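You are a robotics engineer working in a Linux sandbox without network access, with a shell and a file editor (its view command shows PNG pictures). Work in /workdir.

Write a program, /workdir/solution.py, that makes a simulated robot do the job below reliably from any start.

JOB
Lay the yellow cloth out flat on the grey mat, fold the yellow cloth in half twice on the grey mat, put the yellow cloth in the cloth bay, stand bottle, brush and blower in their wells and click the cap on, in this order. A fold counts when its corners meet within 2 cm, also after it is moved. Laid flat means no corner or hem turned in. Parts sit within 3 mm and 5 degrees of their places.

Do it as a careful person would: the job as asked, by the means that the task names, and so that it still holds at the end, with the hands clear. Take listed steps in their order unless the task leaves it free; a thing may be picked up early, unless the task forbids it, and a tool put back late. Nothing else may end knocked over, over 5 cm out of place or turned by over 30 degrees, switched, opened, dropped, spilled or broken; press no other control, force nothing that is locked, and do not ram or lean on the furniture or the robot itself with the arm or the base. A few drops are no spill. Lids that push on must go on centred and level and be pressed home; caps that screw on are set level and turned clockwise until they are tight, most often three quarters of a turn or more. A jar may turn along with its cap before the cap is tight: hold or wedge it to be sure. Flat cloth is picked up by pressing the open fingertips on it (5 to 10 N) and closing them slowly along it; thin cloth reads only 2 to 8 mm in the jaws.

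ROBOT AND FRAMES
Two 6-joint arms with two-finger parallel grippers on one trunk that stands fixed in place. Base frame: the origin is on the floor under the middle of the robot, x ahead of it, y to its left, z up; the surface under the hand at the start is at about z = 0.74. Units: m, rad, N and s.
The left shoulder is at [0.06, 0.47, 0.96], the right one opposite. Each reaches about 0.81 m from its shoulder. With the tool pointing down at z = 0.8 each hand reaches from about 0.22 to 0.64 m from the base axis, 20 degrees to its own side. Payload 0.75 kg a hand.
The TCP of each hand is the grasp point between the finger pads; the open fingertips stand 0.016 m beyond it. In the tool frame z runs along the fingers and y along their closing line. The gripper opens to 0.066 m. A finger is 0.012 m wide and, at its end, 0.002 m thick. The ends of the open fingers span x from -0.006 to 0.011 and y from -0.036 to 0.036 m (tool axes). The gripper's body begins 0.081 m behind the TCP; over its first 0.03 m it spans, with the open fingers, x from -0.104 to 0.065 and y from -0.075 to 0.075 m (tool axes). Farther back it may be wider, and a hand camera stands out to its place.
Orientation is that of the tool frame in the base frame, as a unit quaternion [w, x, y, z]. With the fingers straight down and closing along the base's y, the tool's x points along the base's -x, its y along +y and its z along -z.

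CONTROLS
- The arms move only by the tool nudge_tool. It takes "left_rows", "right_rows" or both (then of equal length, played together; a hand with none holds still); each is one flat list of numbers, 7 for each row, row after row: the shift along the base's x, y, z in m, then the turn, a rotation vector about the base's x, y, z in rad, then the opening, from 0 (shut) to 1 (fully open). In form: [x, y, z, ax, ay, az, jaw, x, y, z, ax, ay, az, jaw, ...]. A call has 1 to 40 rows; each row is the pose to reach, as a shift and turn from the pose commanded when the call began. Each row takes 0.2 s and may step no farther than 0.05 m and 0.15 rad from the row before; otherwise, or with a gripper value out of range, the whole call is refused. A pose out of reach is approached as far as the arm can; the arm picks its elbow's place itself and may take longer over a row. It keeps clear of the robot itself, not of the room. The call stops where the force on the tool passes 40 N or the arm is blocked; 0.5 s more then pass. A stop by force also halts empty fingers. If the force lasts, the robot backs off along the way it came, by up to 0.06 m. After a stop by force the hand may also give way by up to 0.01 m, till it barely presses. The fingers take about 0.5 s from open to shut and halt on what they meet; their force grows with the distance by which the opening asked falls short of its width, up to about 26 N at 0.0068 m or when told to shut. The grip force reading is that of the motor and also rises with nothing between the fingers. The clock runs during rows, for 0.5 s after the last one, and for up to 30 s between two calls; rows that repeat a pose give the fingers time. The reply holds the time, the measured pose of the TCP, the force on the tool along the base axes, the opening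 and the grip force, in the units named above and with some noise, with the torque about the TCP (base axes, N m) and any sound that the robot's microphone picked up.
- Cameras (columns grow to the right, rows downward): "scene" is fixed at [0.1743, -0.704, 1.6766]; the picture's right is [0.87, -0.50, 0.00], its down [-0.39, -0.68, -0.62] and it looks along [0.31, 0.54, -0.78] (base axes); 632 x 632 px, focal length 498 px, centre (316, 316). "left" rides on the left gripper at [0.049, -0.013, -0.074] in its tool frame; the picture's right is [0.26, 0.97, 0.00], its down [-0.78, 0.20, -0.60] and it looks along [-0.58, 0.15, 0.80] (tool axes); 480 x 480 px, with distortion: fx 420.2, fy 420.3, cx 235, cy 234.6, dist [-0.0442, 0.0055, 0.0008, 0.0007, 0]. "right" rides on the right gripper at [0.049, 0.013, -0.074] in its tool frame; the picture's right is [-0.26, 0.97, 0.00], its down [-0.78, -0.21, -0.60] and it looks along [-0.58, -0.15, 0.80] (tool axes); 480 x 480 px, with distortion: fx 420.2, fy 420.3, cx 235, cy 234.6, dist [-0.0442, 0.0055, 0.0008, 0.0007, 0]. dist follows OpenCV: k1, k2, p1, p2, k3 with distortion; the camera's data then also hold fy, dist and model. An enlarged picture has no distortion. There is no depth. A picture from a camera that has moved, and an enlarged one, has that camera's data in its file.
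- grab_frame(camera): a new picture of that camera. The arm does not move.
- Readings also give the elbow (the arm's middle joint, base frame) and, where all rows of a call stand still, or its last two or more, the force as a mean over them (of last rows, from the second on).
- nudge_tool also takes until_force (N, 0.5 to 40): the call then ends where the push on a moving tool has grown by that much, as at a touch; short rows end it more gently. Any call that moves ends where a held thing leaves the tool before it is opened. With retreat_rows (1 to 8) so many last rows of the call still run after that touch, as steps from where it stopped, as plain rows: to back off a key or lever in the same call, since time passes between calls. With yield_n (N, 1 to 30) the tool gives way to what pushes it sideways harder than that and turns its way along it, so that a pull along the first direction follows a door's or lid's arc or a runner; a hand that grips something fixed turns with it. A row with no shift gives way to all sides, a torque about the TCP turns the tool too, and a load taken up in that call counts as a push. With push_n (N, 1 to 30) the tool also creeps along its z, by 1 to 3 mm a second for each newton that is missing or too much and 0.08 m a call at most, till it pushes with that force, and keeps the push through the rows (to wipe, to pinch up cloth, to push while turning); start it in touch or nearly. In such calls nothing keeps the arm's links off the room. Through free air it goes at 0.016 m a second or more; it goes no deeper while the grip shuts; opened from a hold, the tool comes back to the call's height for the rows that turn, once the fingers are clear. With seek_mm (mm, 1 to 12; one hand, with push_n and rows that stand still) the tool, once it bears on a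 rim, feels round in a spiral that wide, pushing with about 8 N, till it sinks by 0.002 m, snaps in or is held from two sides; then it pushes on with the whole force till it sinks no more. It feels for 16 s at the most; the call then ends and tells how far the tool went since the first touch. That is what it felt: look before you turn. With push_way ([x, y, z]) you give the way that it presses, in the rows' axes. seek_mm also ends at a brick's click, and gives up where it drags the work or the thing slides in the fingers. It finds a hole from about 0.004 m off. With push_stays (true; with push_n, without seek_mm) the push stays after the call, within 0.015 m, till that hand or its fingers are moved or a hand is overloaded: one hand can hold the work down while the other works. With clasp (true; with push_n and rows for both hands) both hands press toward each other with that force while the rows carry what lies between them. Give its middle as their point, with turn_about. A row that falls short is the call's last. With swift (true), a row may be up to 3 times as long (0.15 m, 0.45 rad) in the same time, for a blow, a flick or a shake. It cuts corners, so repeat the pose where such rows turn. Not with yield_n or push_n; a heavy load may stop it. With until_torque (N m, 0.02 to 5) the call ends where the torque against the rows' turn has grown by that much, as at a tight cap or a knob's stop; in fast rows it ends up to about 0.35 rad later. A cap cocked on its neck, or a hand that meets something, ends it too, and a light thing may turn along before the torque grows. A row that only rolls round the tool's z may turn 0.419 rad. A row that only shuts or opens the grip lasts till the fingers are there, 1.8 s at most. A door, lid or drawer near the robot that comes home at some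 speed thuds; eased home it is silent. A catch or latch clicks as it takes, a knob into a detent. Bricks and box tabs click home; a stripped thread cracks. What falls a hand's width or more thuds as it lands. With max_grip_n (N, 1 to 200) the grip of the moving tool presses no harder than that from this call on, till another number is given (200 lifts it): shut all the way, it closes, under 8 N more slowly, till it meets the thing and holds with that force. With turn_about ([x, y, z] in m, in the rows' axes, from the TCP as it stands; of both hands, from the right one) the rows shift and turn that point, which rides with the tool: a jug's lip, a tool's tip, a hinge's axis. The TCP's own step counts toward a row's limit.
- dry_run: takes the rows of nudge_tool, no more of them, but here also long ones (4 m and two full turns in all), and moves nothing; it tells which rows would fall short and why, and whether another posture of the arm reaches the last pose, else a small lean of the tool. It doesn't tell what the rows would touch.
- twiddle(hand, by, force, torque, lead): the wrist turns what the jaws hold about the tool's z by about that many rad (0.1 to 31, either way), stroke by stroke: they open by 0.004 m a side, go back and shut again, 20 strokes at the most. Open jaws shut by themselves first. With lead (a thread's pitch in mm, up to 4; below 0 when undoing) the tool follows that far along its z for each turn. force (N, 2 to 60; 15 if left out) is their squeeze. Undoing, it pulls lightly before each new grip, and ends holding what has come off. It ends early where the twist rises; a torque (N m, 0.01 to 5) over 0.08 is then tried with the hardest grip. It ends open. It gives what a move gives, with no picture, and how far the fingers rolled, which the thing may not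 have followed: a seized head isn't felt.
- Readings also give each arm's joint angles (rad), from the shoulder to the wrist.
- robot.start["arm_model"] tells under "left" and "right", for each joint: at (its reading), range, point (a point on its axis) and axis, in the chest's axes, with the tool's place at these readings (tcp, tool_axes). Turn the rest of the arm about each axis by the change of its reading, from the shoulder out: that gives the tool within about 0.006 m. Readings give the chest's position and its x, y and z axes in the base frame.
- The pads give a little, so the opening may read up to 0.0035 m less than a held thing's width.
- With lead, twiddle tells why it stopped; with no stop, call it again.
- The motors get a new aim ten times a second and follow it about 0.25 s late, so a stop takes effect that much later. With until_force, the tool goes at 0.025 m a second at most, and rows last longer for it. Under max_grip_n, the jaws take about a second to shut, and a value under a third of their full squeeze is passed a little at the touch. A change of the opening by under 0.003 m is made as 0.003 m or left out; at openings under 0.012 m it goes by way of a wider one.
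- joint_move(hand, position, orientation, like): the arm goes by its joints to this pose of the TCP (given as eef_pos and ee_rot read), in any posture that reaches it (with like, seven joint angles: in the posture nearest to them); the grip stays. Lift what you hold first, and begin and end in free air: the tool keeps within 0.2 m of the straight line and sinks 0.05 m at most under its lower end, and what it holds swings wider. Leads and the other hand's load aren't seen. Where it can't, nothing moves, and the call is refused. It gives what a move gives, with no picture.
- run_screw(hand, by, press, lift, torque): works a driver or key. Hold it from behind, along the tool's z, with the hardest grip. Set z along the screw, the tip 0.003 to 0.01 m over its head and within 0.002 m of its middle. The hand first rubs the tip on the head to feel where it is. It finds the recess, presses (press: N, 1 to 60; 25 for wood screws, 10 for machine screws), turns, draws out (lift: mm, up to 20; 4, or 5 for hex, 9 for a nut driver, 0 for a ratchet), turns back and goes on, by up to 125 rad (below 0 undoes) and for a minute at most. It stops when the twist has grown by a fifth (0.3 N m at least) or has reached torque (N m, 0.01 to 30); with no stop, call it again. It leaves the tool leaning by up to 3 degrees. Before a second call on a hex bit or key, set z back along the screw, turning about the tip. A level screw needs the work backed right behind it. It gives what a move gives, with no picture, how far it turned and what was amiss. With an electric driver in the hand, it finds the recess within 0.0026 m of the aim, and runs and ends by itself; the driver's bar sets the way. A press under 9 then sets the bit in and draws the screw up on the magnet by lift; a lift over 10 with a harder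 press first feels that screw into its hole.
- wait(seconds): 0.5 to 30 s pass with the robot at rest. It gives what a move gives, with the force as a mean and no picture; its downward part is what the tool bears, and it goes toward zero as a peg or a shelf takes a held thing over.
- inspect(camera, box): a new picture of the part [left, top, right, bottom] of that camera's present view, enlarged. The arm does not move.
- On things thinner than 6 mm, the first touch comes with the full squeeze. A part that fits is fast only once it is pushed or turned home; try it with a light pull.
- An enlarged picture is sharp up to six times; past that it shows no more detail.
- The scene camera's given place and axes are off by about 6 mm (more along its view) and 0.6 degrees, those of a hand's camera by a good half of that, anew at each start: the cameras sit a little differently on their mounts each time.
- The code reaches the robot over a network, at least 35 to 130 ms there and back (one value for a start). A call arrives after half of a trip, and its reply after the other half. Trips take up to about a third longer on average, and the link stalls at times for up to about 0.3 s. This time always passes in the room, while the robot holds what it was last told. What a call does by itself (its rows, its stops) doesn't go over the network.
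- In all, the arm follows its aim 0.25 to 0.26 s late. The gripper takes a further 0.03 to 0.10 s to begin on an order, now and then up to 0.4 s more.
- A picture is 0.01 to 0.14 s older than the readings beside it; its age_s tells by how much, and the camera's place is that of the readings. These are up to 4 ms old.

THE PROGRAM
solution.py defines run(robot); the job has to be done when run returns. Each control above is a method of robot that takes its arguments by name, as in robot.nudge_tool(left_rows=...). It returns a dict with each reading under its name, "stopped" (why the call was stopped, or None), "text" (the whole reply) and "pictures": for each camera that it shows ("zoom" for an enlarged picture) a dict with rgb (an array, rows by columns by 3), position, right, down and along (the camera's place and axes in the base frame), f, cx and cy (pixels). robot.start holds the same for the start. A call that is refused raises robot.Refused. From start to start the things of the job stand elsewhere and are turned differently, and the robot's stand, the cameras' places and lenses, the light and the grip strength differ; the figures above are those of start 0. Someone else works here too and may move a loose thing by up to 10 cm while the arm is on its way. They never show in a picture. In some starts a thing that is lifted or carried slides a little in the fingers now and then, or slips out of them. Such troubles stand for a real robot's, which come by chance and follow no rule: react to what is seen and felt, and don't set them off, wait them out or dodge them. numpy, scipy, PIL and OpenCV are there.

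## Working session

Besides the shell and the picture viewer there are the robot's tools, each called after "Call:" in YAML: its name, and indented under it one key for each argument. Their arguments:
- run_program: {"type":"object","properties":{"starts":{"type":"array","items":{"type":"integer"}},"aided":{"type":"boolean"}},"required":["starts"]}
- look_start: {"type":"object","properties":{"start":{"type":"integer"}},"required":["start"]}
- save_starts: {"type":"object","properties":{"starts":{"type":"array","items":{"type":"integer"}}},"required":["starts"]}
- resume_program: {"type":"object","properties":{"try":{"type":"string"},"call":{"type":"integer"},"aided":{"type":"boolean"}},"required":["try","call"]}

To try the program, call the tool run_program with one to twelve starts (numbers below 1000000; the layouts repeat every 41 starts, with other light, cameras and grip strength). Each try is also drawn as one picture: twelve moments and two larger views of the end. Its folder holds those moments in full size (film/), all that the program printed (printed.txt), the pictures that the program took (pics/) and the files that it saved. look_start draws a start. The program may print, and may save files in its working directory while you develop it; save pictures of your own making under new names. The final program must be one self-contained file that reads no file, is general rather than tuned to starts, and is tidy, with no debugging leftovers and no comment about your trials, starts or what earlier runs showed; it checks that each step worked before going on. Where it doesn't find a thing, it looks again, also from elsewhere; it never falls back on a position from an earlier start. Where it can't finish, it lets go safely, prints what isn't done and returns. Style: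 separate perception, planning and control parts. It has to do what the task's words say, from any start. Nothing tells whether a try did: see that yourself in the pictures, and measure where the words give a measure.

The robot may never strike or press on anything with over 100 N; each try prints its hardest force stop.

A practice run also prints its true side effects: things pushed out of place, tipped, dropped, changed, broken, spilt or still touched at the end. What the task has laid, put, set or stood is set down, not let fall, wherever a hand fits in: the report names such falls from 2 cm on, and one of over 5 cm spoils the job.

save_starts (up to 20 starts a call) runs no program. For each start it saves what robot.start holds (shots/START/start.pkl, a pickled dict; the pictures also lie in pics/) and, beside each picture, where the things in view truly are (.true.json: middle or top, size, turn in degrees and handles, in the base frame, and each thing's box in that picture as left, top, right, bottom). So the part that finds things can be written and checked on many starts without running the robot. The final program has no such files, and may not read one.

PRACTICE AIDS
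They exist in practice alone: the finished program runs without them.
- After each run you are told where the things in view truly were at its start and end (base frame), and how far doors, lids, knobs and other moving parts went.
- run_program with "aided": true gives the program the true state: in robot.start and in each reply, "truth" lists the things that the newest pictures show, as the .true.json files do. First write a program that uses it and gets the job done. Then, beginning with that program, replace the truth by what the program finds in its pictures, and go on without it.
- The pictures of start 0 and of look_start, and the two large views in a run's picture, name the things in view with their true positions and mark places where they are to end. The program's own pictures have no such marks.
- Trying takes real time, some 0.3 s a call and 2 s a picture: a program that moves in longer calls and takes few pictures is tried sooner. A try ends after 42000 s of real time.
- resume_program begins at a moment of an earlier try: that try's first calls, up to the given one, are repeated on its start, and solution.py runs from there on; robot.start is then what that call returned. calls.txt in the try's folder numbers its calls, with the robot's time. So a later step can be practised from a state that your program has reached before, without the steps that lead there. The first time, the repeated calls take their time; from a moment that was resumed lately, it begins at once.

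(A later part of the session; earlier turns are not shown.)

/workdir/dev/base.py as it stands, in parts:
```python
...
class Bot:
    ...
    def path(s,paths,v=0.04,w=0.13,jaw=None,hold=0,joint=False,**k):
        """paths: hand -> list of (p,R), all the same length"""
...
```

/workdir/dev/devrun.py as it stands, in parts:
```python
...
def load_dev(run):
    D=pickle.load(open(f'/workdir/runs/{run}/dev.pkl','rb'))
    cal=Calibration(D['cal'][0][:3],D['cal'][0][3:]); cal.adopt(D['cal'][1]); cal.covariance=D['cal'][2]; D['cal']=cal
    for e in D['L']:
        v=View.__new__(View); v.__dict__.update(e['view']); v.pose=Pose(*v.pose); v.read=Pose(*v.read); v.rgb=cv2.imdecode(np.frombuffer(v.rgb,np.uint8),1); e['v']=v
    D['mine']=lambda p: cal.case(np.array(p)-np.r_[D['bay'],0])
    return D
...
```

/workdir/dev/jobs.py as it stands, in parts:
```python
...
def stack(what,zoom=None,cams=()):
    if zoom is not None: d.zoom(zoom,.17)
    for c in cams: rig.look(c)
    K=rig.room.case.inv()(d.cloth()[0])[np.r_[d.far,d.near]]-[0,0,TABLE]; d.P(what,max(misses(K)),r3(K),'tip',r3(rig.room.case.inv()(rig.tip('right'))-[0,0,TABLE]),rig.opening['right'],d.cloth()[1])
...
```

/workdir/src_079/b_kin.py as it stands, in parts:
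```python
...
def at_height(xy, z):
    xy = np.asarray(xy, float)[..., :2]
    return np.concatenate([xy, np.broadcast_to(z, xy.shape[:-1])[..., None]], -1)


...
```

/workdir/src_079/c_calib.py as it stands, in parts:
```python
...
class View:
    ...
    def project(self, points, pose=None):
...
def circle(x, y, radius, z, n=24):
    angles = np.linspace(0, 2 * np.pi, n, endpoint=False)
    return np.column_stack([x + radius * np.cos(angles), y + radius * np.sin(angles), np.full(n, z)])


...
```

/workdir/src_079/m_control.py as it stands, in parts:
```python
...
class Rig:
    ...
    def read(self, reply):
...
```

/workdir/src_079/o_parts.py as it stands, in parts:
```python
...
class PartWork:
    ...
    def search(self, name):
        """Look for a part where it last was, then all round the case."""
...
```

```bash
cd /workdir/dev; for s in 239 222 214 252 269 274; do python story.py 079_$s | cut -c1-230 | grep -v "F2 max\|BAY"; echo; done
```

```text
== 079_239
 44: A0.22 !!STOP stopped in row 2 (left hand): the force on the tool pas pinch l0@32/1.8
 71: A0.40 !!STOP stopped in row 2 (right hand): the held thing left the  pinch r0@26/2.3
 92: A0.51 pinch r0@26/2.2 l3@23/2.9 str 254 => lay turned
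 132: A0.56 pinch l3@47/1.3 r2@26/2.9 pinch l3@63/0.0 r2@26/2.9 !!FAILED spread a pinch came up empty ['lay_anew', 'spread_onc
 180: A0.53 !!STOP stopped in row 3 (left hand): the held thing left the t pinch l3@21/3.6 r2@43/2.9 str 195 => lay
 224: A0.73 sk2.6 z[3,1,11,2] sup0.43 q-0.5 [38,10,37,104] {0:38,16:10,32:37,48:104} T[60,16,77,127] pinch l0@3/2.9 r1@14/3.0 str 228 => lay turned
 275: A0.78 sk-13.9 z[13,1,9,1] sup0.47 q-0.8 [15,4,74,57] {0:15,32:74,48:57} T[20,3,127,71] pinch l1@11/0.0 r2@19/3.2 pinch l1@19/3.8 r2@19/3.2 => lay
 341: A0.85 sk4.0 z[1,1,1,13] sup0.60 q2.2 [46,4,4,38] {0:46,48:38} T[42,30,31,34] => draw [95, -11]
 364: A0.90 sk2.2 z[1,1,1,13] sup0.66 q3.0 [34,2,0,28] {0:34,48:28} T[32,27,31,26] => sweep right [324, -221] 0.0 => sweep left [321, 52] 0.0
 405: A0.90 sk2.4 z[1,1,1,14] sup0.69 q3.0 [35,3,1,26] {0:35,48:26} T[32,28,31,25] E[] [,l126 r100 s129,r99 s124,] => draw [-67, 8]
 426: A0.91 sk1.9 z[1,1,1,14] sup0.74 q0.7 [5,31,20,9] {16:31,32:20,21:28} T[5,57,48,6] => sweep right [551, -184] 0.0 => sweep left [543, 88] 0.3
 463: A0.90 sk2.6 z[1,1,1,14] sup0.73 q1.2 [6,35,22,9] {16:35,32:22} T[6,61,52,6] E[] [,,,l135 s116] => draw [-24, -15]
 490: A0.90 sk2.7 z[2,1,1,14] sup0.73 q2.0 [7,30,24,8] {16:30,32:24,25:30} T[5,57,52,5] E[] [l98 r86,,,l124 s114] pinch l1@23/2.6 r2@17/3.2 => lay turned
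 525: A0.89 sk1.6 z[7,3,29,10] sup0.60 q-1.3 [5,47,31,11] {16:47,32:31,48:11} T[2,95,59,6] pinch l0@19/3.0 r3@21/2.3 => lay
 561: A0.94 sk-0.5 z[6,8,1,1] sup0.75 q-2.2 [10,1,3,18] {0:10,48:18} T[8,4,2,15] => draw [77, -2]
 587: A0.98 sk-0.7 z[3,5,1,3] sup0.92 q-0.7 [3,1,6,7] {} T[2,4,4,4] E[] [l115 r83,l68 s79,r147 s95,l57 s59] => unskew -2.8
 610: A0.99 sk0.2 z[3,5,1,2] sup0.92 q0.5 [2,1,6,5] {} T[0,3,4,2] E[] [l118 r98,l69 r81 s76,r146 s97,l59 s60] pinch l1@138/8.7 r3@121/2.3
 658: A0.53 F1 far/near [9,24,5] [7,32,-6] sheet [322,161,317,162] 4 excess 10 392 pinch l0@20/2.3 r0@91/2.5

== 079_222
 75: A0.21 pinch l0@29/8.0
 106: A0.36 !!STOP stopped in row 3 (right hand): the held thing left the  pinch r0@27/1.5
 127: A0.47 pinch r0@28/1.5 l3@9/4.9 str 233 => lay turned
 172: A0.97 sk-14.2 z[1,2,18,1] sup0.74 q-3.5 [22,12,27,5] {0:22,16:12,32:27} T[24,11,75,3] => sweep right [369, -245] 0.0
 193: A0.98 sk-14.5 z[1,2,18,1] sup0.78 q-2.0 [21,8,33,3] {0:21,32:33} T[27,7,78,2] pinch l2@25/2.7 r1@10/2.3 => lay
 234: A0.87 sk-6.9 z[1,2,27,11] sup0.64 q-2.5 [28,8,5,22] {0:28,48:22,57:47} T[39,6,24,19] => draw [50, 2]
 257: A0.99 sk-7.3 z[1,2,30,6] sup0.85 q-1.5 [12,5,7,6] {0:12} T[22,4,29,3] => sweep right [331, -279] 0.0
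 282: A0.99 sk-7.3 z[1,2,30,6] sup0.85 q-1.8 [11,7,7,6] {0:11} T[21,5,28,2] E[] [r127 s117,l95 s109,r88 s84,r73 s68] => draw [-32, -4]
 306: A1.00 sk-6.7 z[1,2,27,3] sup0.89 q-1.5 [10,5,7,4] {} T[18,3,25,3] E[0] [s126,l98 s109,s83,r88 s80] pinch l2@25/2.7 r3@25/1.1 pinch l2@26/2.7 r3@18/1.1 => lay turned
 371: A0.94 sk-3.4 z[10,1,16,5] sup0.70 q-1.0 [15,8,5,20] {0:15,48:20,4:9} T[13,6,17,6] pinch l1@11/3.8 r0@17/3.0 => lay
 415: A0.92 sk-2.2 z[2,1,13,3] sup0.63 q0.0 [10,23,19,4] {0:10,16:23,32:19} T[8,29,30,4] => draw [-42, -29]
 446: A0.99 sk-2.5 z[9,1,15,5] sup0.91 q-0.5 [6,6,5,4] {} T[2,3,17,2] => draw [44, 4]
 470: A1.00 sk-2.5 z[9,1,14,5] sup0.92 q-1.0 [6,3,1,3] {} T[3,3,13,1] => unskew -2.1
 495: A1.00 sk-1.9 z[8,1,14,5] sup0.91 q-0.0 [5,2,1,3] {} T[2,2,13,2] pinch l1@130/2.3 r3@138/7.6
 539: A0.51 F1 far/near [3,11,-6] [12,12,15] sheet [313,153,323,159] 9 excess 13 310 pinch l1@18/3.0 r1@106/5.3

== 079_214
 78: A0.23 pinch l0@32/2.4
 108: A0.35 pinch r0@23/2.0
 130: A0.43 pinch r0@22/2.0 l3@22/3.1 str 267 => lay turned
 177: A0.81 sk-10.0 z[1,16,26,1] sup0.50 q-2.2 [64,32,23,3] {0:64,16:32,32:23,5:45,23:31} T[64,60,58,1] pinch l2@24/2.6 r1@30/4.4 str 257 => lay
 224: A0.83 sk-16.6 z[5,1,4,17] sup0.52 q0.3 [102,7,4,26] {0:102,48:26} T[147,3,5,19] pinch l3@12/0.4 r0@19/4.0 pinch l3@11/3.7 r0@19/4.0 !!STOP stopped in row 16 (right hand): the held thing left the !!FAILED spread the cloth sli
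 288: A0.52 !!FAILED spread the cloth is out of reach ['lay_anew', 'swing'
 291: A0.52 !!FAILED spread the cloth is out of reach ['lay_anew', 'swing'
 292: A0.52 pinch l2@19/2.4 r1@7/2.0 str 268 => lay
 345: A0.94 sk1.7 z[3,1,1,11] sup0.66 q-4.0 [6,25,1,23] {16:25,48:23} T[4,27,7,20] => draw [13, -21]
 371: A0.98 sk0.6 z[3,3,1,11] sup0.89 q-1.8 [5,6,4,20] {48:20} T[3,4,0,16] => sweep left [281, 97] 0.0
 393: A0.98 sk0.3 z[3,3,1,6] sup0.89 q-1.2 [7,6,3,15] {48:15} T[5,4,2,12] E[32] [l122 r83 s62,l127 s111,r127 s127,l95 r107 s114] => draw [-23, -20]
 416: A0.98 sk0.8 z[1,3,1,9] sup0.90 q-0.5 [4,5,5,13] {48:13} T[0,4,2,8] E[32] [l117 r90 s75,l124 s113,r128 s126,l104 r114 s120] pinch l3@19/2.9 r0@25/2.4 => lay turned
 464: A0.84 sk0.5 z[9,13,23,7] sup0.69 q-0.2 [7,47,46,4] {16:47,32:46,27:51,37:12} T[3,105,96,2] pinch l2@27/2.6 r1@24/2.9 => lay
 506: A0.97 sk-0.4 z[3,2,1,7] sup0.77 q1.2 [14,2,9,11] {0:14,48:11,59:10} T[12,1,8,8] => draw [33, 0]
 530: A0.99 sk-0.5 z[1,3,1,6] sup0.88 q0.5 [6,1,6,6] {} T[4,2,4,5] E[] [l116 r89 s74,l112 s108,r132 s105,l91 s60] => unskew 2.6
 552: A0.99 sk-2.2 z[1,2,1,4] sup0.91 q-1.0 [8,2,5,4] {} T[7,1,4,5] E[] [l116 r87 s67,l131 s113,r133 s106,l102 s78] pinch l3@141/2.4 r1@139/2.2
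 600: A0.50 F1 far/near [1,6,1] [3,2,2] sheet [315,153,320,150] 7 excess 10 360 pinch l2@23/2.4 r2@125/2.0

== 079_252
 77: A0.29 pinch l0@31/2.0
 105: A0.50 pinch r0@37/1.6
 124: A0.56 pinch r0@35/1.6 l3@20/2.7 str 275 => lay turned
 173: A0.97 sk-10.0 z[4,8,7,1] sup0.79 q-3.0 [39,4,1,5] {0:39} T[70,11,3,4] pinch l2@19/3.1 r1@18/2.3 str 251 => lay
 215: A0.91 sk-8.3 z[4,5,7,1] sup0.67 q-1.2 [44,3,2,21] {0:44,48:21,52:36} T[79,8,5,20] => draw [58, 21]
 238: A0.99 sk-8.5 z[4,8,13,5] sup0.78 q-0.5 [38,1,1,5] {0:38} T[67,9,5,4] => sweep right [356, -203] 0.0
 259: A1.00 sk-8.3 z[4,8,15,5] sup0.75 q-1.0 [35,0,6,6] {0:35} T[64,7,4,4] E[] [,l94 s99,r71 s104,l105] !!FAILED spread the cloth is out of reach ['draw_over', 'draw'
 265: A1.00 sk-8.3 z[4,8,15,5] sup0.75 q-0.5 [36,2,6,5] {0:36} T[65,6,5,3] E[] [,l95 s100,r73 s105,l109] => swing -179
 293: A0.98 sk9.2 z[9,11,2,4] sup0.81 q0.7 [5,3,4,39] {48:39} T[3,3,6,69] pinch l0@36/0.0 r3@29/3.9 pinch l0@7/7.0 r3@29/3.5 => lay turned
 355: A0.89 sk4.0 z[3,29,18,4] sup0.67 q1.0 [6,22,39,35] {16:22,32:39,48:35,27:39} T[4,54,85,62] => sweep left [386, 140] 0.0
 379: A0.90 sk-3.4 z[3,29,18,9] sup0.74 q1.2 [6,21,43,6] {16:21,32:43,27:40} T[5,53,87,4] pinch l1@23/3.1 r2@22/3.1 => lay
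 422: A0.98 sk0.4 z[4,3,7,8] sup0.87 q0.5 [5,3,2,11] {48:11} T[4,3,9,7] => draw [52, -9]
 442: A1.00 sk0.4 z[3,3,5,7] sup0.90 q1.0 [4,3,3,4] {} T[2,2,7,3] E[] [l74 r86,l92 s93,r113 s125,l87] => unskew 2.5
 464: A1.01 sk-0.4 z[2,3,5,19] sup0.86 q-0.5 [2,2,2,11] {48:11} T[2,1,5,5] => sweep left [355, 67] 0.0
 489: A1.01 sk-1.0 z[2,3,5,3] sup0.87 q-0.7 [3,3,1,2] {} T[2,2,4,2] E[] [l81 r87,l90 s98,r114 s120,] pinch l0@140/2.3 r2@111/2.0
 528: A0.51 F1 far/near [-6,23,2] [-1,14,4] sheet [318,166,318,149] 5 excess 13 311 pinch l1@20/2.7 r1@102/2.3

== 079_269
 69: A0.23 pinch l0@44/3.9
 95: A0.43 pinch r0@31/2.0
 119: A0.44 pinch r0@35/2.0 l3@24/3.7 str 296 => lay turned
 165: A0.62 sup0.52 q-2.5 [18,154,84,5] {0:18,16:154,32:84} T[23,208,137,3] pinch l2@22/2.6 r1@12/2.7 => lay
 204: A0.92 sk-3.6 z[1,4,1,13] sup0.58 q-2.0 [25,6,10,22] {0:25,32:10,48:22,58:23} T[31,8,6,16] => draw [51, 12]
 225: A0.97 sk-1.6 z[1,3,1,9] sup0.83 q0.2 [15,6,6,8] {0:15} T[16,8,3,2] => sweep right [334, -237] 0.0
 246: A0.98 sk-2.6 z[1,3,1,10] sup0.92 q0.0 [17,7,7,7] {0:17} T[21,7,4,3] E[] [l111 r122,l92 s103,r104,l82 s85] => draw [-44, 0]
 269: A0.99 sk-2.6 z[1,3,1,5] sup0.93 q-0.7 [13,8,6,5] {0:13} T[17,9,4,1] E[] [l116 r126,l92 s100,r101,l90 s91] => draw [45, -2]
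 289: A0.99 sk-2.6 z[1,3,1,5] sup0.94 q0.0 [13,5,4,4] {0:13} T[20,6,2,1] E[] [l115 r127,l91 s100,r101,l98 s97] => swing -180
 315: A0.97 sk3.4 z[2,1,4,1] sup0.83 q0.5 [9,6,4,18] {48:18} T[10,2,2,23] pinch l2@11/2.6 r3@13/2.7 => lay turned
 357: A0.87 sk-11.0 z[7,2,8,25] sup0.67 q-0.3 [57,7,12,24] {0:57,32:12,48:24} T[89,5,21,11] pinch l1@13/1.9 r0@14/4.7 => lay
 397: A0.95 sk-4.4 z[18,4,10,12] sup0.70 q1.0 [21,4,19,7] {0:21,32:19,36:11} T[20,2,26,3] => draw [-42, -42]
 419: A0.97 sk-3.1 z[19,3,10,12] sup0.84 q0.2 [15,6,8,9] {0:15} T[13,4,15,5] E[] [l112 r103,l111 s103,r93,l82 r89 s84] => draw [48, 1]
 442: A0.99 sk-2.9 z[18,4,12,13] sup0.87 q0.0 [16,2,6,9] {0:16} T[14,3,12,3] => sweep right [331, -243] 0.0
 464: A0.99 sk-2.2 z[10,3,12,12] sup0.90 q0.0 [8,2,6,7] {} T[5,4,13,3] E[] [l111 r115,l115 s107,r94,l89 s96] pinch l1@136/2.3 r3@127/2.5
 509: A0.43 F1 far/near [-5,11,-1] [5,30,0] sheet [305,136,341,125] 11 excess 29 336 pinch r1@22/8.1 !!STOP stopped in row 4 (right hand): the held thing left the  !!FAILED f1 the cloth slipped out ['shake_out', 'drag', 'lay',
 534: A0.41 pinch r0@11/2.5 => shake_out ([[441, -150, 742], [475, 55, 741], [442, 76, 741], [443, -156, 744]], 0.33)
 573: A0.34 pinch l2@59/3.9
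 600: A0.29 pinch r1@101/4.4
 636: A0.19 pinch r2@66/2.6 l0@3/3.0 str 204 => lay turned
 676: A0.31 pinch r2@17/3.6
 710: A0.37 pinch r2@15/2.0 l0@6/2.9

== 079_274
 72: A0.23 pinch l1@10/2.9
 103: A0.55 pinch r1@3/2.9
 122: A0.52 pinch r1@3/2.9 l0@25/2.6 str 227 => lay turned
 161: A0.72 sk0.8 z[2,4,39,1] sup0.42 q-0.5 [89,88,6,5] {0:89,16:88} T[162,140,20,2] => swing 96
 192: A0.73 sk-3.3 z[1,2,5,2] sup0.54 q0.2 [6,74,96,3] {16:74,32:96} T[3,162,137,2] pinch l0@21/3.2 r3@19/2.9 => lay
 232: A0.97 sk-2.3 z[6,6,1,1] sup0.85 q-1.0 [5,3,8,9] {48:9} T[2,5,19,8] => draw [68, -4]
 255: A0.99 sk-1.2 z[2,5,1,1] sup0.92 q-0.5 [1,3,8,4] {} T[3,4,9,2] E[32] [l114 r87 s78,l85 s104,r123 s133,l49] => draw [-58, -1]
 275: A1.00 sk-1.6 z[1,5,1,1] sup0.94 q-1.0 [4,1,6,1] {} T[3,3,8,1] E[] [l111 r92 s85,l82 s109,r120 s130,l75 r98] => unskew -2.9
 297: A0.99 sk0.3 z[1,5,1,1] sup0.93 q1.5 [5,0,6,2] {} T[2,1,9,1] E[32] [l116 r93 s82,l82 s103,s135,l70 r95] pinch l0@19/3.5 r3@20/2.6 => lay turned
 331: A1.01 sk-1.1 z[1,12,37,10] sup0.67 q0.7 [5,0,10,10] {32:10,48:10} T[3,2,24,8] pinch l1@20/3.2 r2@25/2.0 => lay
 368: A0.96 sk0.5 z[12,13,8,5] sup0.78 q-3.0 [1,1,2,17] {48:17,44:11,53:10} T[2,11,3,14] => draw [73, -4]
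 391: A1.00 sk0.5 z[5,11,6,4] sup0.89 q-1.2 [2,2,3,8] {} T[5,7,2,6] => unskew -3.3
 411: A0.98 sk2.4 z[6,11,6,5] sup0.89 q1.2 [4,1,1,8] {} T[4,6,2,5] pinch l1@140/2.3 r3@140/2.3
 448: A0.50 F1 far/near [1,-2,13] [0,17,5] sheet [312,160,321,147] 6 excess 9 291 pinch l1@21/2.6 r1@103/3.8
```

```bash
cd /workdir/dev; cat > f1pin.py <<'EOF'
import re,glob,ast,sys,numpy as np
np.set_printoptions(precision=0,suppress=True)
norm=np.linalg.norm
def parse(l):
    m=re.search(r"(\{.*\})? ?\((\[\[.*\]\]), [\d.]+\)",l); H=ast.literal_eval(m[1]) if m[1] else None
    return H,np.array(ast.literal_eval(m[2]),float)
for pat in sys.argv[1:]:
  for f in sorted(glob.glob(f'/workdir/runs/{pat}_*/log.txt')):
    L=open(f).read().split('\n')
    for i,l in enumerate(L):
        if 'FLAT after' not in l: continue
        S={}; 
        for m in L[i+1:i+14]:
            k=m.split('] ',1)[-1].split(' ')[0]
            if k=='pinch': P=ast.literal_eval(m.split('pinch ',1)[1].replace('np.float64','')); n=m.split()[0][1:]
            if k in('pinched','hang','carried','released'): S[k if k!='carried' or 'hang' not in S else 'laid']=parse(m)
            if 'FAILED' in m or k=='released': break
        if 'released' not in S: continue
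        import pickle
        D=pickle.load(open(f.replace('log.txt','dev.pkl'),'rb')); n0=int(l.split()[0][1:]); C0=[e for e in D['events'] if e['kind']=='outline' and e['n']<=n0][-1]['C']*1000
        H,C=S['pinched']; out=f.split('/')[-2].replace('_start','_')+' n'+n
        for h in 'lr':
            T=np.array(H[h][2]); k=np.argsort(np.abs(C[:,1]-T[1]))[:2]; k=k[np.argsort(C[k,0])]; Cr=S['released'][1]; e=Cr[k[1]]-Cr[k[0]]
            out+=' |%s lean %.1f jaw %.1f aim %3.0f drift %s near %s far %s m %3.0f'%(h,P[h][2],H[h][3]*1000,P[h][0][0]-C0[k,0].mean(),str((T-P[h][0])[:2]),str((C-C0)[k[0]]),str((C-C0)[k[1]]),e[1])
        print(out.replace('.]',']').replace('. ',' '))
EOF
python f1pin.py 078 079
```

```text
078_208 n220 |l lean 0.0 jaw 2.3 aim   4 drift [ 2 -4] near [16  4  1] far [-56   9  -2] m -13 |r lean 0.0 jaw 2.3 aim  -2 drift [5 3] near [16 -0 -2] far [-13  13   0] m   1
078_212 n289 |l lean 0.0 jaw 2.4 aim   7 drift [ 1 -2] near [19  2  0] far [-9 -2  0] m   3 |r lean 0.0 jaw 2.2 aim  -7 drift [2 4] near [13  0  0] far [-18  -3   0] m   4
078_214 n155 |l lean 0.0 jaw 2.2 aim   5 drift [ 2 -5] near [20  1  2] far [-9 -4 -1] m  13 |r lean 0.0 jaw 7.5 aim  -4 drift [2 1] near [20 -5  0] far [-10  -4   0] m  22
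078_215 n200 |l lean 0.0 jaw 2.6 aim   2 drift [ 7 -5] near [24  4  0] far [-7 -8  0] m  10 |r lean 0.0 jaw 2.2 aim  -1 drift [1 1] near [13 -0  0] far [-17  -7   0] m   0
078_219 n116 |l lean 0.1 jaw 2.2 aim   4 drift [ 3 -3] near [18  5 -6] far [-7 -2  0] m   4 |r lean 0.0 jaw 2.2 aim  -4 drift [2 2] near [16 -1 -4] far [-15  -3   0] m   5
078_222 n319 |l lean 0.4 jaw 2.7 aim   3 drift [ 4 -5] near [20 -0  0] far [-9 -4 -1] m  14 |r lean 0.0 jaw 2.3 aim  -6 drift [4 1] near [20 -2  0] far [-16  -6   0] m   6
078_229 n117 |l lean 0.0 jaw 1.7 aim   4 drift [ 6 -3] near [34  7  0] far [-14  -0   0] m  23 |r lean 0.0 jaw 2.7 aim  -4 drift [2 1] near [12  7 -1] far [-15  -1   0] m  -3
078_231 n142 |l lean 0.2 jaw 2.2 aim   8 drift [ 5 -5] near [27 10 -3] far [-23  -2  -2] m -12 |r lean 0.0 jaw 2.2 aim  -3 drift [2 3] near [14  2  0] far [-15  -1  -2] m   4
078_242 n220 |l lean 0.2 jaw 2.0 aim   4 drift [ 1 -4] near [16  3 -2] far [-9 -0 -5] m  15 |r lean 0.0 jaw 2.3 aim  -5 drift [3 2] near [14 -1  0] far [-16  -1   0] m   5
079_214 n339 |l lean 0.0 jaw 2.4 aim   6 drift [ 0 -2] near [18  3  0] far [-12   3   0] m   2 |r lean 0.0 jaw 2.2 aim  -8 drift [5 4] near [14 -0  0] far [-13   2  -1] m   6
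079_217 n116 |l lean 0.1 jaw 2.4 aim   4 drift [ 3 -3] near [18  3 -1] far [-8 -1  1] m  18 |r lean 0.0 jaw 2.4 aim  -0 drift [4 3] near [17  0 -2] far [-12  -1   0] m   2
079_222 n292 |l lean 0.3 jaw 2.3 aim   8 drift [ 2 -4] near [18  0 -1] far [-12  -7   0] m  12 |r lean 0.0 jaw 7.6 aim  -8 drift [5 3] near [17 -1 -1] far [-15  -6   0] m  11
079_226 n212 |l lean 0.1 jaw 1.9 aim   5 drift [ 4 -3] near [19  8 -3] far [-5 -1  0] m   3 |r lean 0.0 jaw 2.2 aim  -2 drift [3 5] near [18  3  0] far [-14  -2   0] m   5
079_239 n372 |l lean 0.0 jaw 8.7 aim   4 drift [ 2 -2] near [16 -1  1] far [-12  -3   0] m  32 |r lean 0.0 jaw 2.3 aim  -6 drift [3 2] near [35 -1  1] far [-17  -3   0] m  24
079_242 n160 |l lean 0.1 jaw 2.2 aim   5 drift [ 0 -3] near [17  6 -4] far [-10  -3   0] m  13 |r lean 0.0 jaw 7.0 aim  -4 drift [2 1] near [18  1  0] far [-15  -2   1] m   1
079_246 n229 |l lean 0.1 jaw 2.3 aim   5 drift [ 3 -1] near [20  7 -2] far [-11  -1   0] m  12 |r lean 0.0 jaw 8.6 aim  -3 drift [2 1] near [13  1  0] far [-13  -3   0] m  22
079_252 n293 |l lean 0.2 jaw 2.3 aim   4 drift [ 2 -4] near [ 19 -11   1] far [-10   0   0] m  14 |r lean 0.0 jaw 2.0 aim  -5 drift [5 3] near [ 50 -11   0] far [-13  -2   0] m  23
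079_259 n168 |l lean 0.1 jaw 2.3 aim   4 drift [ 3 -2] near [19  5 -2] far [-9 -2  0] m  14 |r lean 0.0 jaw 2.3 aim  -9 drift [2 2] near [16  1  0] far [-15  -3   1] m  18
079_269 n316 |l lean 0.1 jaw 2.3 aim   5 drift [ 2 -4] near [19 -2 -2] far [-12  -2   0] m  29 |r lean 0.0 jaw 2.5 aim  -9 drift [4 4] near [27 -3  0] far [-17  -7  -1] m  12
079_274 n273 |l lean 0.0 jaw 2.3 aim   1 drift [ 3 -2] near [19  7 -2] far [-12  -3   0] m  17 |r lean 0.0 jaw 2.3 aim  -1 drift [2 3] near [14  1 -4] far [-16  -3   0] m  -2
079_284 n134 |l lean 0.0 jaw 8.4 aim   5 drift [1 0] near [14  4 -2] far [-13  -1   0] m  12 |r lean 0.0 jaw 2.5 aim  -6 drift [2 1] near [14 -1  0] far [-16  -1   0] m  18
```

```bash
cd /workdir/dev; cat seq.py; cat > f1pics.py <<'EOF'
import sys; sys.path.insert(0,'/workdir/dev')
from devrun import *
out=[]
for a in sys.argv[2:]:
    run=a.replace('_','_start'); D=load_dev(run); e=[e for e in D['events'] if e['kind']=='fold' and e['stage']==1][0]
    V=[x for x in D['L'] if e['n']-4<=x['n']<=e['n']+4 and x['v'].camera!='scene']; C=e['C']; c=C.mean(0)
    g=np.stack(np.meshgrid(np.arange(.2,-.2,-.001),np.arange(.04,-.2,-.001),indexing='ij'),-1); G=at_height(g+c[:2],TABLE+.004)
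    for x in V[:3]:
        v=x['v']; px=v.project(G).astype(np.float32); im=cv2.remap(v.rgb,px[...,0],px[...,1],cv2.INTER_CUBIC)
        for k in range(4):
            u=((c[:2]+[.2,.04]-C[k,:2])*1000).astype(int); cv2.circle(im,(int(u[1]),int(u[0])),2,(255,0,0) if k in (e['far'][0],e['near'][0]) else (0,0,255),-1)
        cv2.putText(im,a[4:]+v.camera[0],(2,14),0,.5,(255,255,255),1); out.append(im)
n=6; out+=[out[0]*0]*(-len(out)%n)
cv2.imwrite(sys.argv[1],np.vstack([np.hstack(out[i:i+n]) for i in range(0,len(out),n)])[...,::-1])
EOF
python f1pics.py /tmp/a.png 079_217 079_226 079_246 079_274 079_284 079_239
```

```text
"""python seq.py out RUN from to cols size"""
import sys; sys.path.insert(0,'/workdir/dev')
from devrun import *
T=[]
for a in sys.argv[4:]:
    run,lo,hi=a.split(':')[:3]; cams=(a.split(':')+['lrs'])[3]; D=load_dev(run.replace('_','_start'))
    T+=[(e['v'].rgb,f"{run} {e['clock']:.0f} {e['v'].camera}") for e in D['L'] if float(lo)<=e['clock']<=float(hi) and e['v'].camera[0] in cams]
montage([t[0] for t in T],sys.argv[1],int(sys.argv[2]),int(sys.argv[3]),[t[1] for t in T]); print(len(T))
```

View /tmp/a.png

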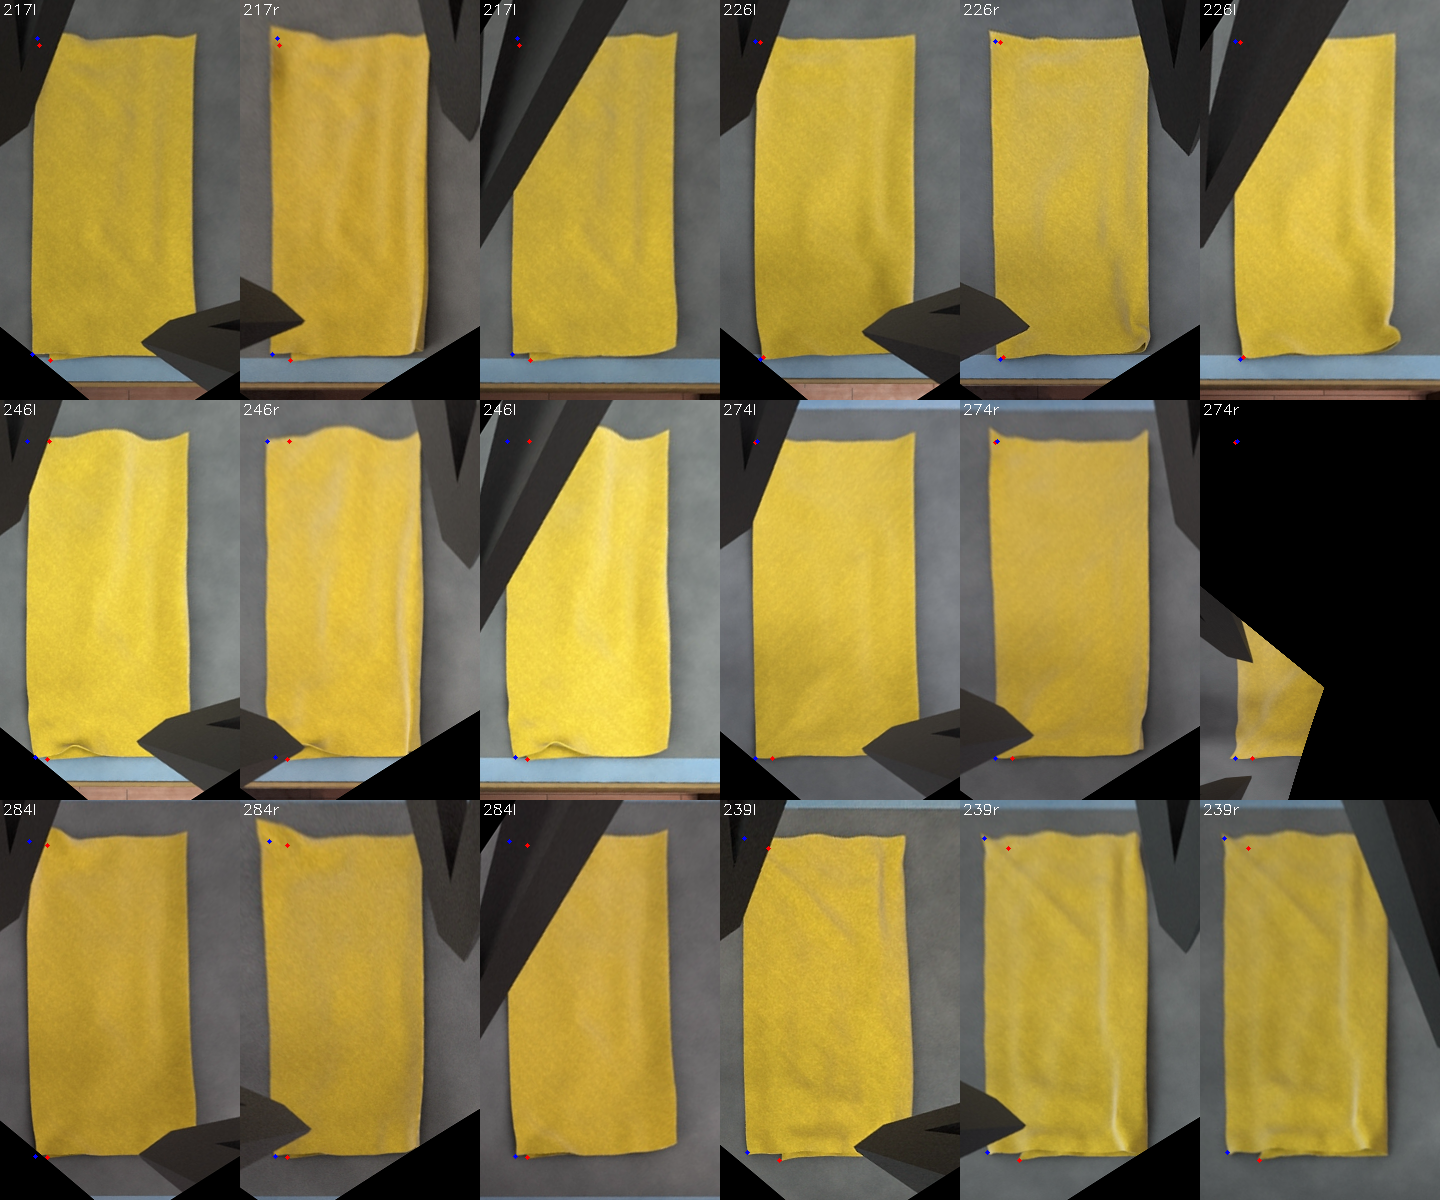

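```bash
cd /workdir/dev; cat > f1mid.py <<'EOF'
import re,glob,ast,sys,numpy as np
norm=np.linalg.norm
def parse(l):
    m=re.search(r"(\{.*\})? ?\((\[\[.*\]\]), [\d.]+\)",l); H=ast.literal_eval(m[1]) if m[1] else None
    return H,np.array(ast.literal_eval(m[2]),float)
for pat in sys.argv[1:]:
  for f in sorted(glob.glob(f'/workdir/runs/{pat}_*/log.txt')):
    L=open(f).read().split('\n')
    for i,l in enumerate(L):
        if 'FLAT after' not in l: continue
        S=[]
        for m in L[i+1:i+16]:
            k=m.split('] ',1)[-1].split(' ')[0]
            if k in('pinched','hang','carried','released'): S.append((k,*parse(m)))
            if 'FAILED' in m or k=='released': break
        if not S or S[-1][0]!='released': continue
        H,C=S[0][1:]; out=f.split('/')[-2].replace('_start','_'); j=[s[0] for s in S].index('hang')
        for h in 'lr':
            T=np.array(H[h][2]); k=np.argsort(np.abs(C[:,1]-T[1]))[:2]; k=k[np.argsort(C[k,0])]
            out+=' |%s jaw %.1f %.1f'%(h,H[h][3]*1000,S[j][1][h][3]*1000)
            for n,Hh,Ch in S[j+1:-1][:1 if h=='r' else 9]:
                t=np.array(Hh[h][2]); out+='  h%2d: %3.0f %3.0f z%2.0f %2.0f'%(t[2]-740,*(Ch[k,1]-t[1]),*(Ch[k,2]-740))
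            Cr=S[-1][2]; out+=' rel %3.0f %3.0f'%tuple((Cr-S[-2][2])[k,1])
        print(out)
EOF
python f1mid.py 079 078
```

```text
079_214 |l jaw 2.4 2.2  h20: 135 139 z 1  4  h12: 140 143 z 1  3 rel  -1  -2 |r jaw 2.2 2.2  h 6: 116 140 z 1  7 rel   0   0
079_217 |l jaw 2.4 2.4  h21: 130 142 z 1  8  h10: 123 141 z 1  6 rel   0   0 |r jaw 2.4 2.4  h 4: 136 137 z 8 12 rel   0   0
079_222 |l jaw 2.3 2.3  h21: 118 132 z 3 15  h 9: 122 135 z 1 16 rel   1   0 |r jaw 7.6 1.9  h 7: 126 139 z 7  1 rel   2   2
079_226 |l jaw 1.9 1.9  h20: 138 142 z 1  9  h 9: 140 143 z 1 10 rel  -7  -7 |r jaw 2.2 2.2  h 8: 134 138 z10 12 rel   0   1
079_239 |l jaw 8.7 1.7  h20: 107 142 z 7  1  h12: 108 140 z 7  1 rel   0   0 |r jaw 2.3 2.3  h 4: 113 138 z 5  8 rel   3   1
079_242 |l jaw 2.2 2.1  h21: 129 142 z 1  3  h17: 131 143 z 1  4 rel  -1   0 |r jaw 7.0 2.1  h 9: 136 137 z 5  8 rel   0   0
079_246 |l jaw 2.3 2.3  h24: 127 137 z 2  1  h 8: 122 135 z 1  1 rel   1   0 |r jaw 8.6 2.3  h 6: 116 140 z 4  4 rel   1   1
079_252 |l jaw 2.3 2.3  h24: 126 138 z 1  4  h 8: 126 140 z 1  5 rel  -2  -2 |r jaw 2.0 2.0  h 3: 124 147 z 1  3 rel   2   2
079_259 |l jaw 2.3 2.3  h25: 129 137 z 1 12  h 8: 123 137 z 1 10 rel  -2  -2 |r jaw 2.3 2.3  h 9: 125 141 z 3 13 rel   0  -1
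079_269 |l jaw 2.3 2.2  h21:  75 100 z 1  1  h11:  72 100 z 1  1 rel  -2  -1 |r jaw 2.5 2.4  h 7:  85  98 z 1  1 rel   0   0
079_274 |l jaw 2.3 2.3  h25: 125 139 z 2  9  h10: 125 141 z 2  7 rel  -2  -1 |r jaw 2.3 2.3  h18: 137 136 z 1 13 rel  -1  -1
079_284 |l jaw 8.4 2.5  h25: 128 135 z 1  8  h 7: 124 135 z 1  6 rel  -2  -1 |r jaw 2.5 2.5  h 8: 120 137 z12 22 rel  -1  -1
078_208 |l jaw 2.3 2.3  h11: 139 127 z 2  5 rel   2   1 |r jaw 2.3 2.3  h 9: 141 141 z 4 11 rel -10  -9
078_212 |l jaw 2.4 2.4  h 9: 139 142 z 1 14 rel   0   0 |r jaw 2.2 2.4  h15: 138 142 z 2  4 rel   0   0
078_214 |l jaw 2.2 2.2  h 9: 124 136 z 1  5 rel   2   3 |r jaw 7.5 2.0  h 5: 124 144 z 4  1 rel -10  -8
078_215 |l jaw 2.6 2.4  h11: 126 135 z 1  1 rel   0   1 |r jaw 2.2 2.2  h15: 141 140 z 9 11 rel  -1   0
078_219 |l jaw 2.2 2.2  h12: 141 144 z 2  9 rel   0   1 |r jaw 2.2 2.2  h 5: 136 140 z 6 20 rel   0   1
078_222 |l jaw 2.7 2.7  h14: 127 142 z 1 14 rel   1   0 |r jaw 2.3 1.9  h 8: 137 142 z 4  6 rel  -1   0
078_229 |l jaw 1.7 1.5  h14: 119 143 z 2  6 rel   8   7 |r jaw 2.7 2.5  h17: 138 134 z 3 10 rel -51 -50
078_231 |l jaw 2.2 2.2  h13: 134 119 z 2 15 rel   8  11 |r jaw 2.2 2.2  h13: 140 144 z 4  7 rel  -3  -3
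078_242 |l jaw 2.0 2.0  h13: 125 140 z 1  8 rel   3   3 |r jaw 2.3 2.3  h16: 138 143 z 3  5 rel   0   0
```

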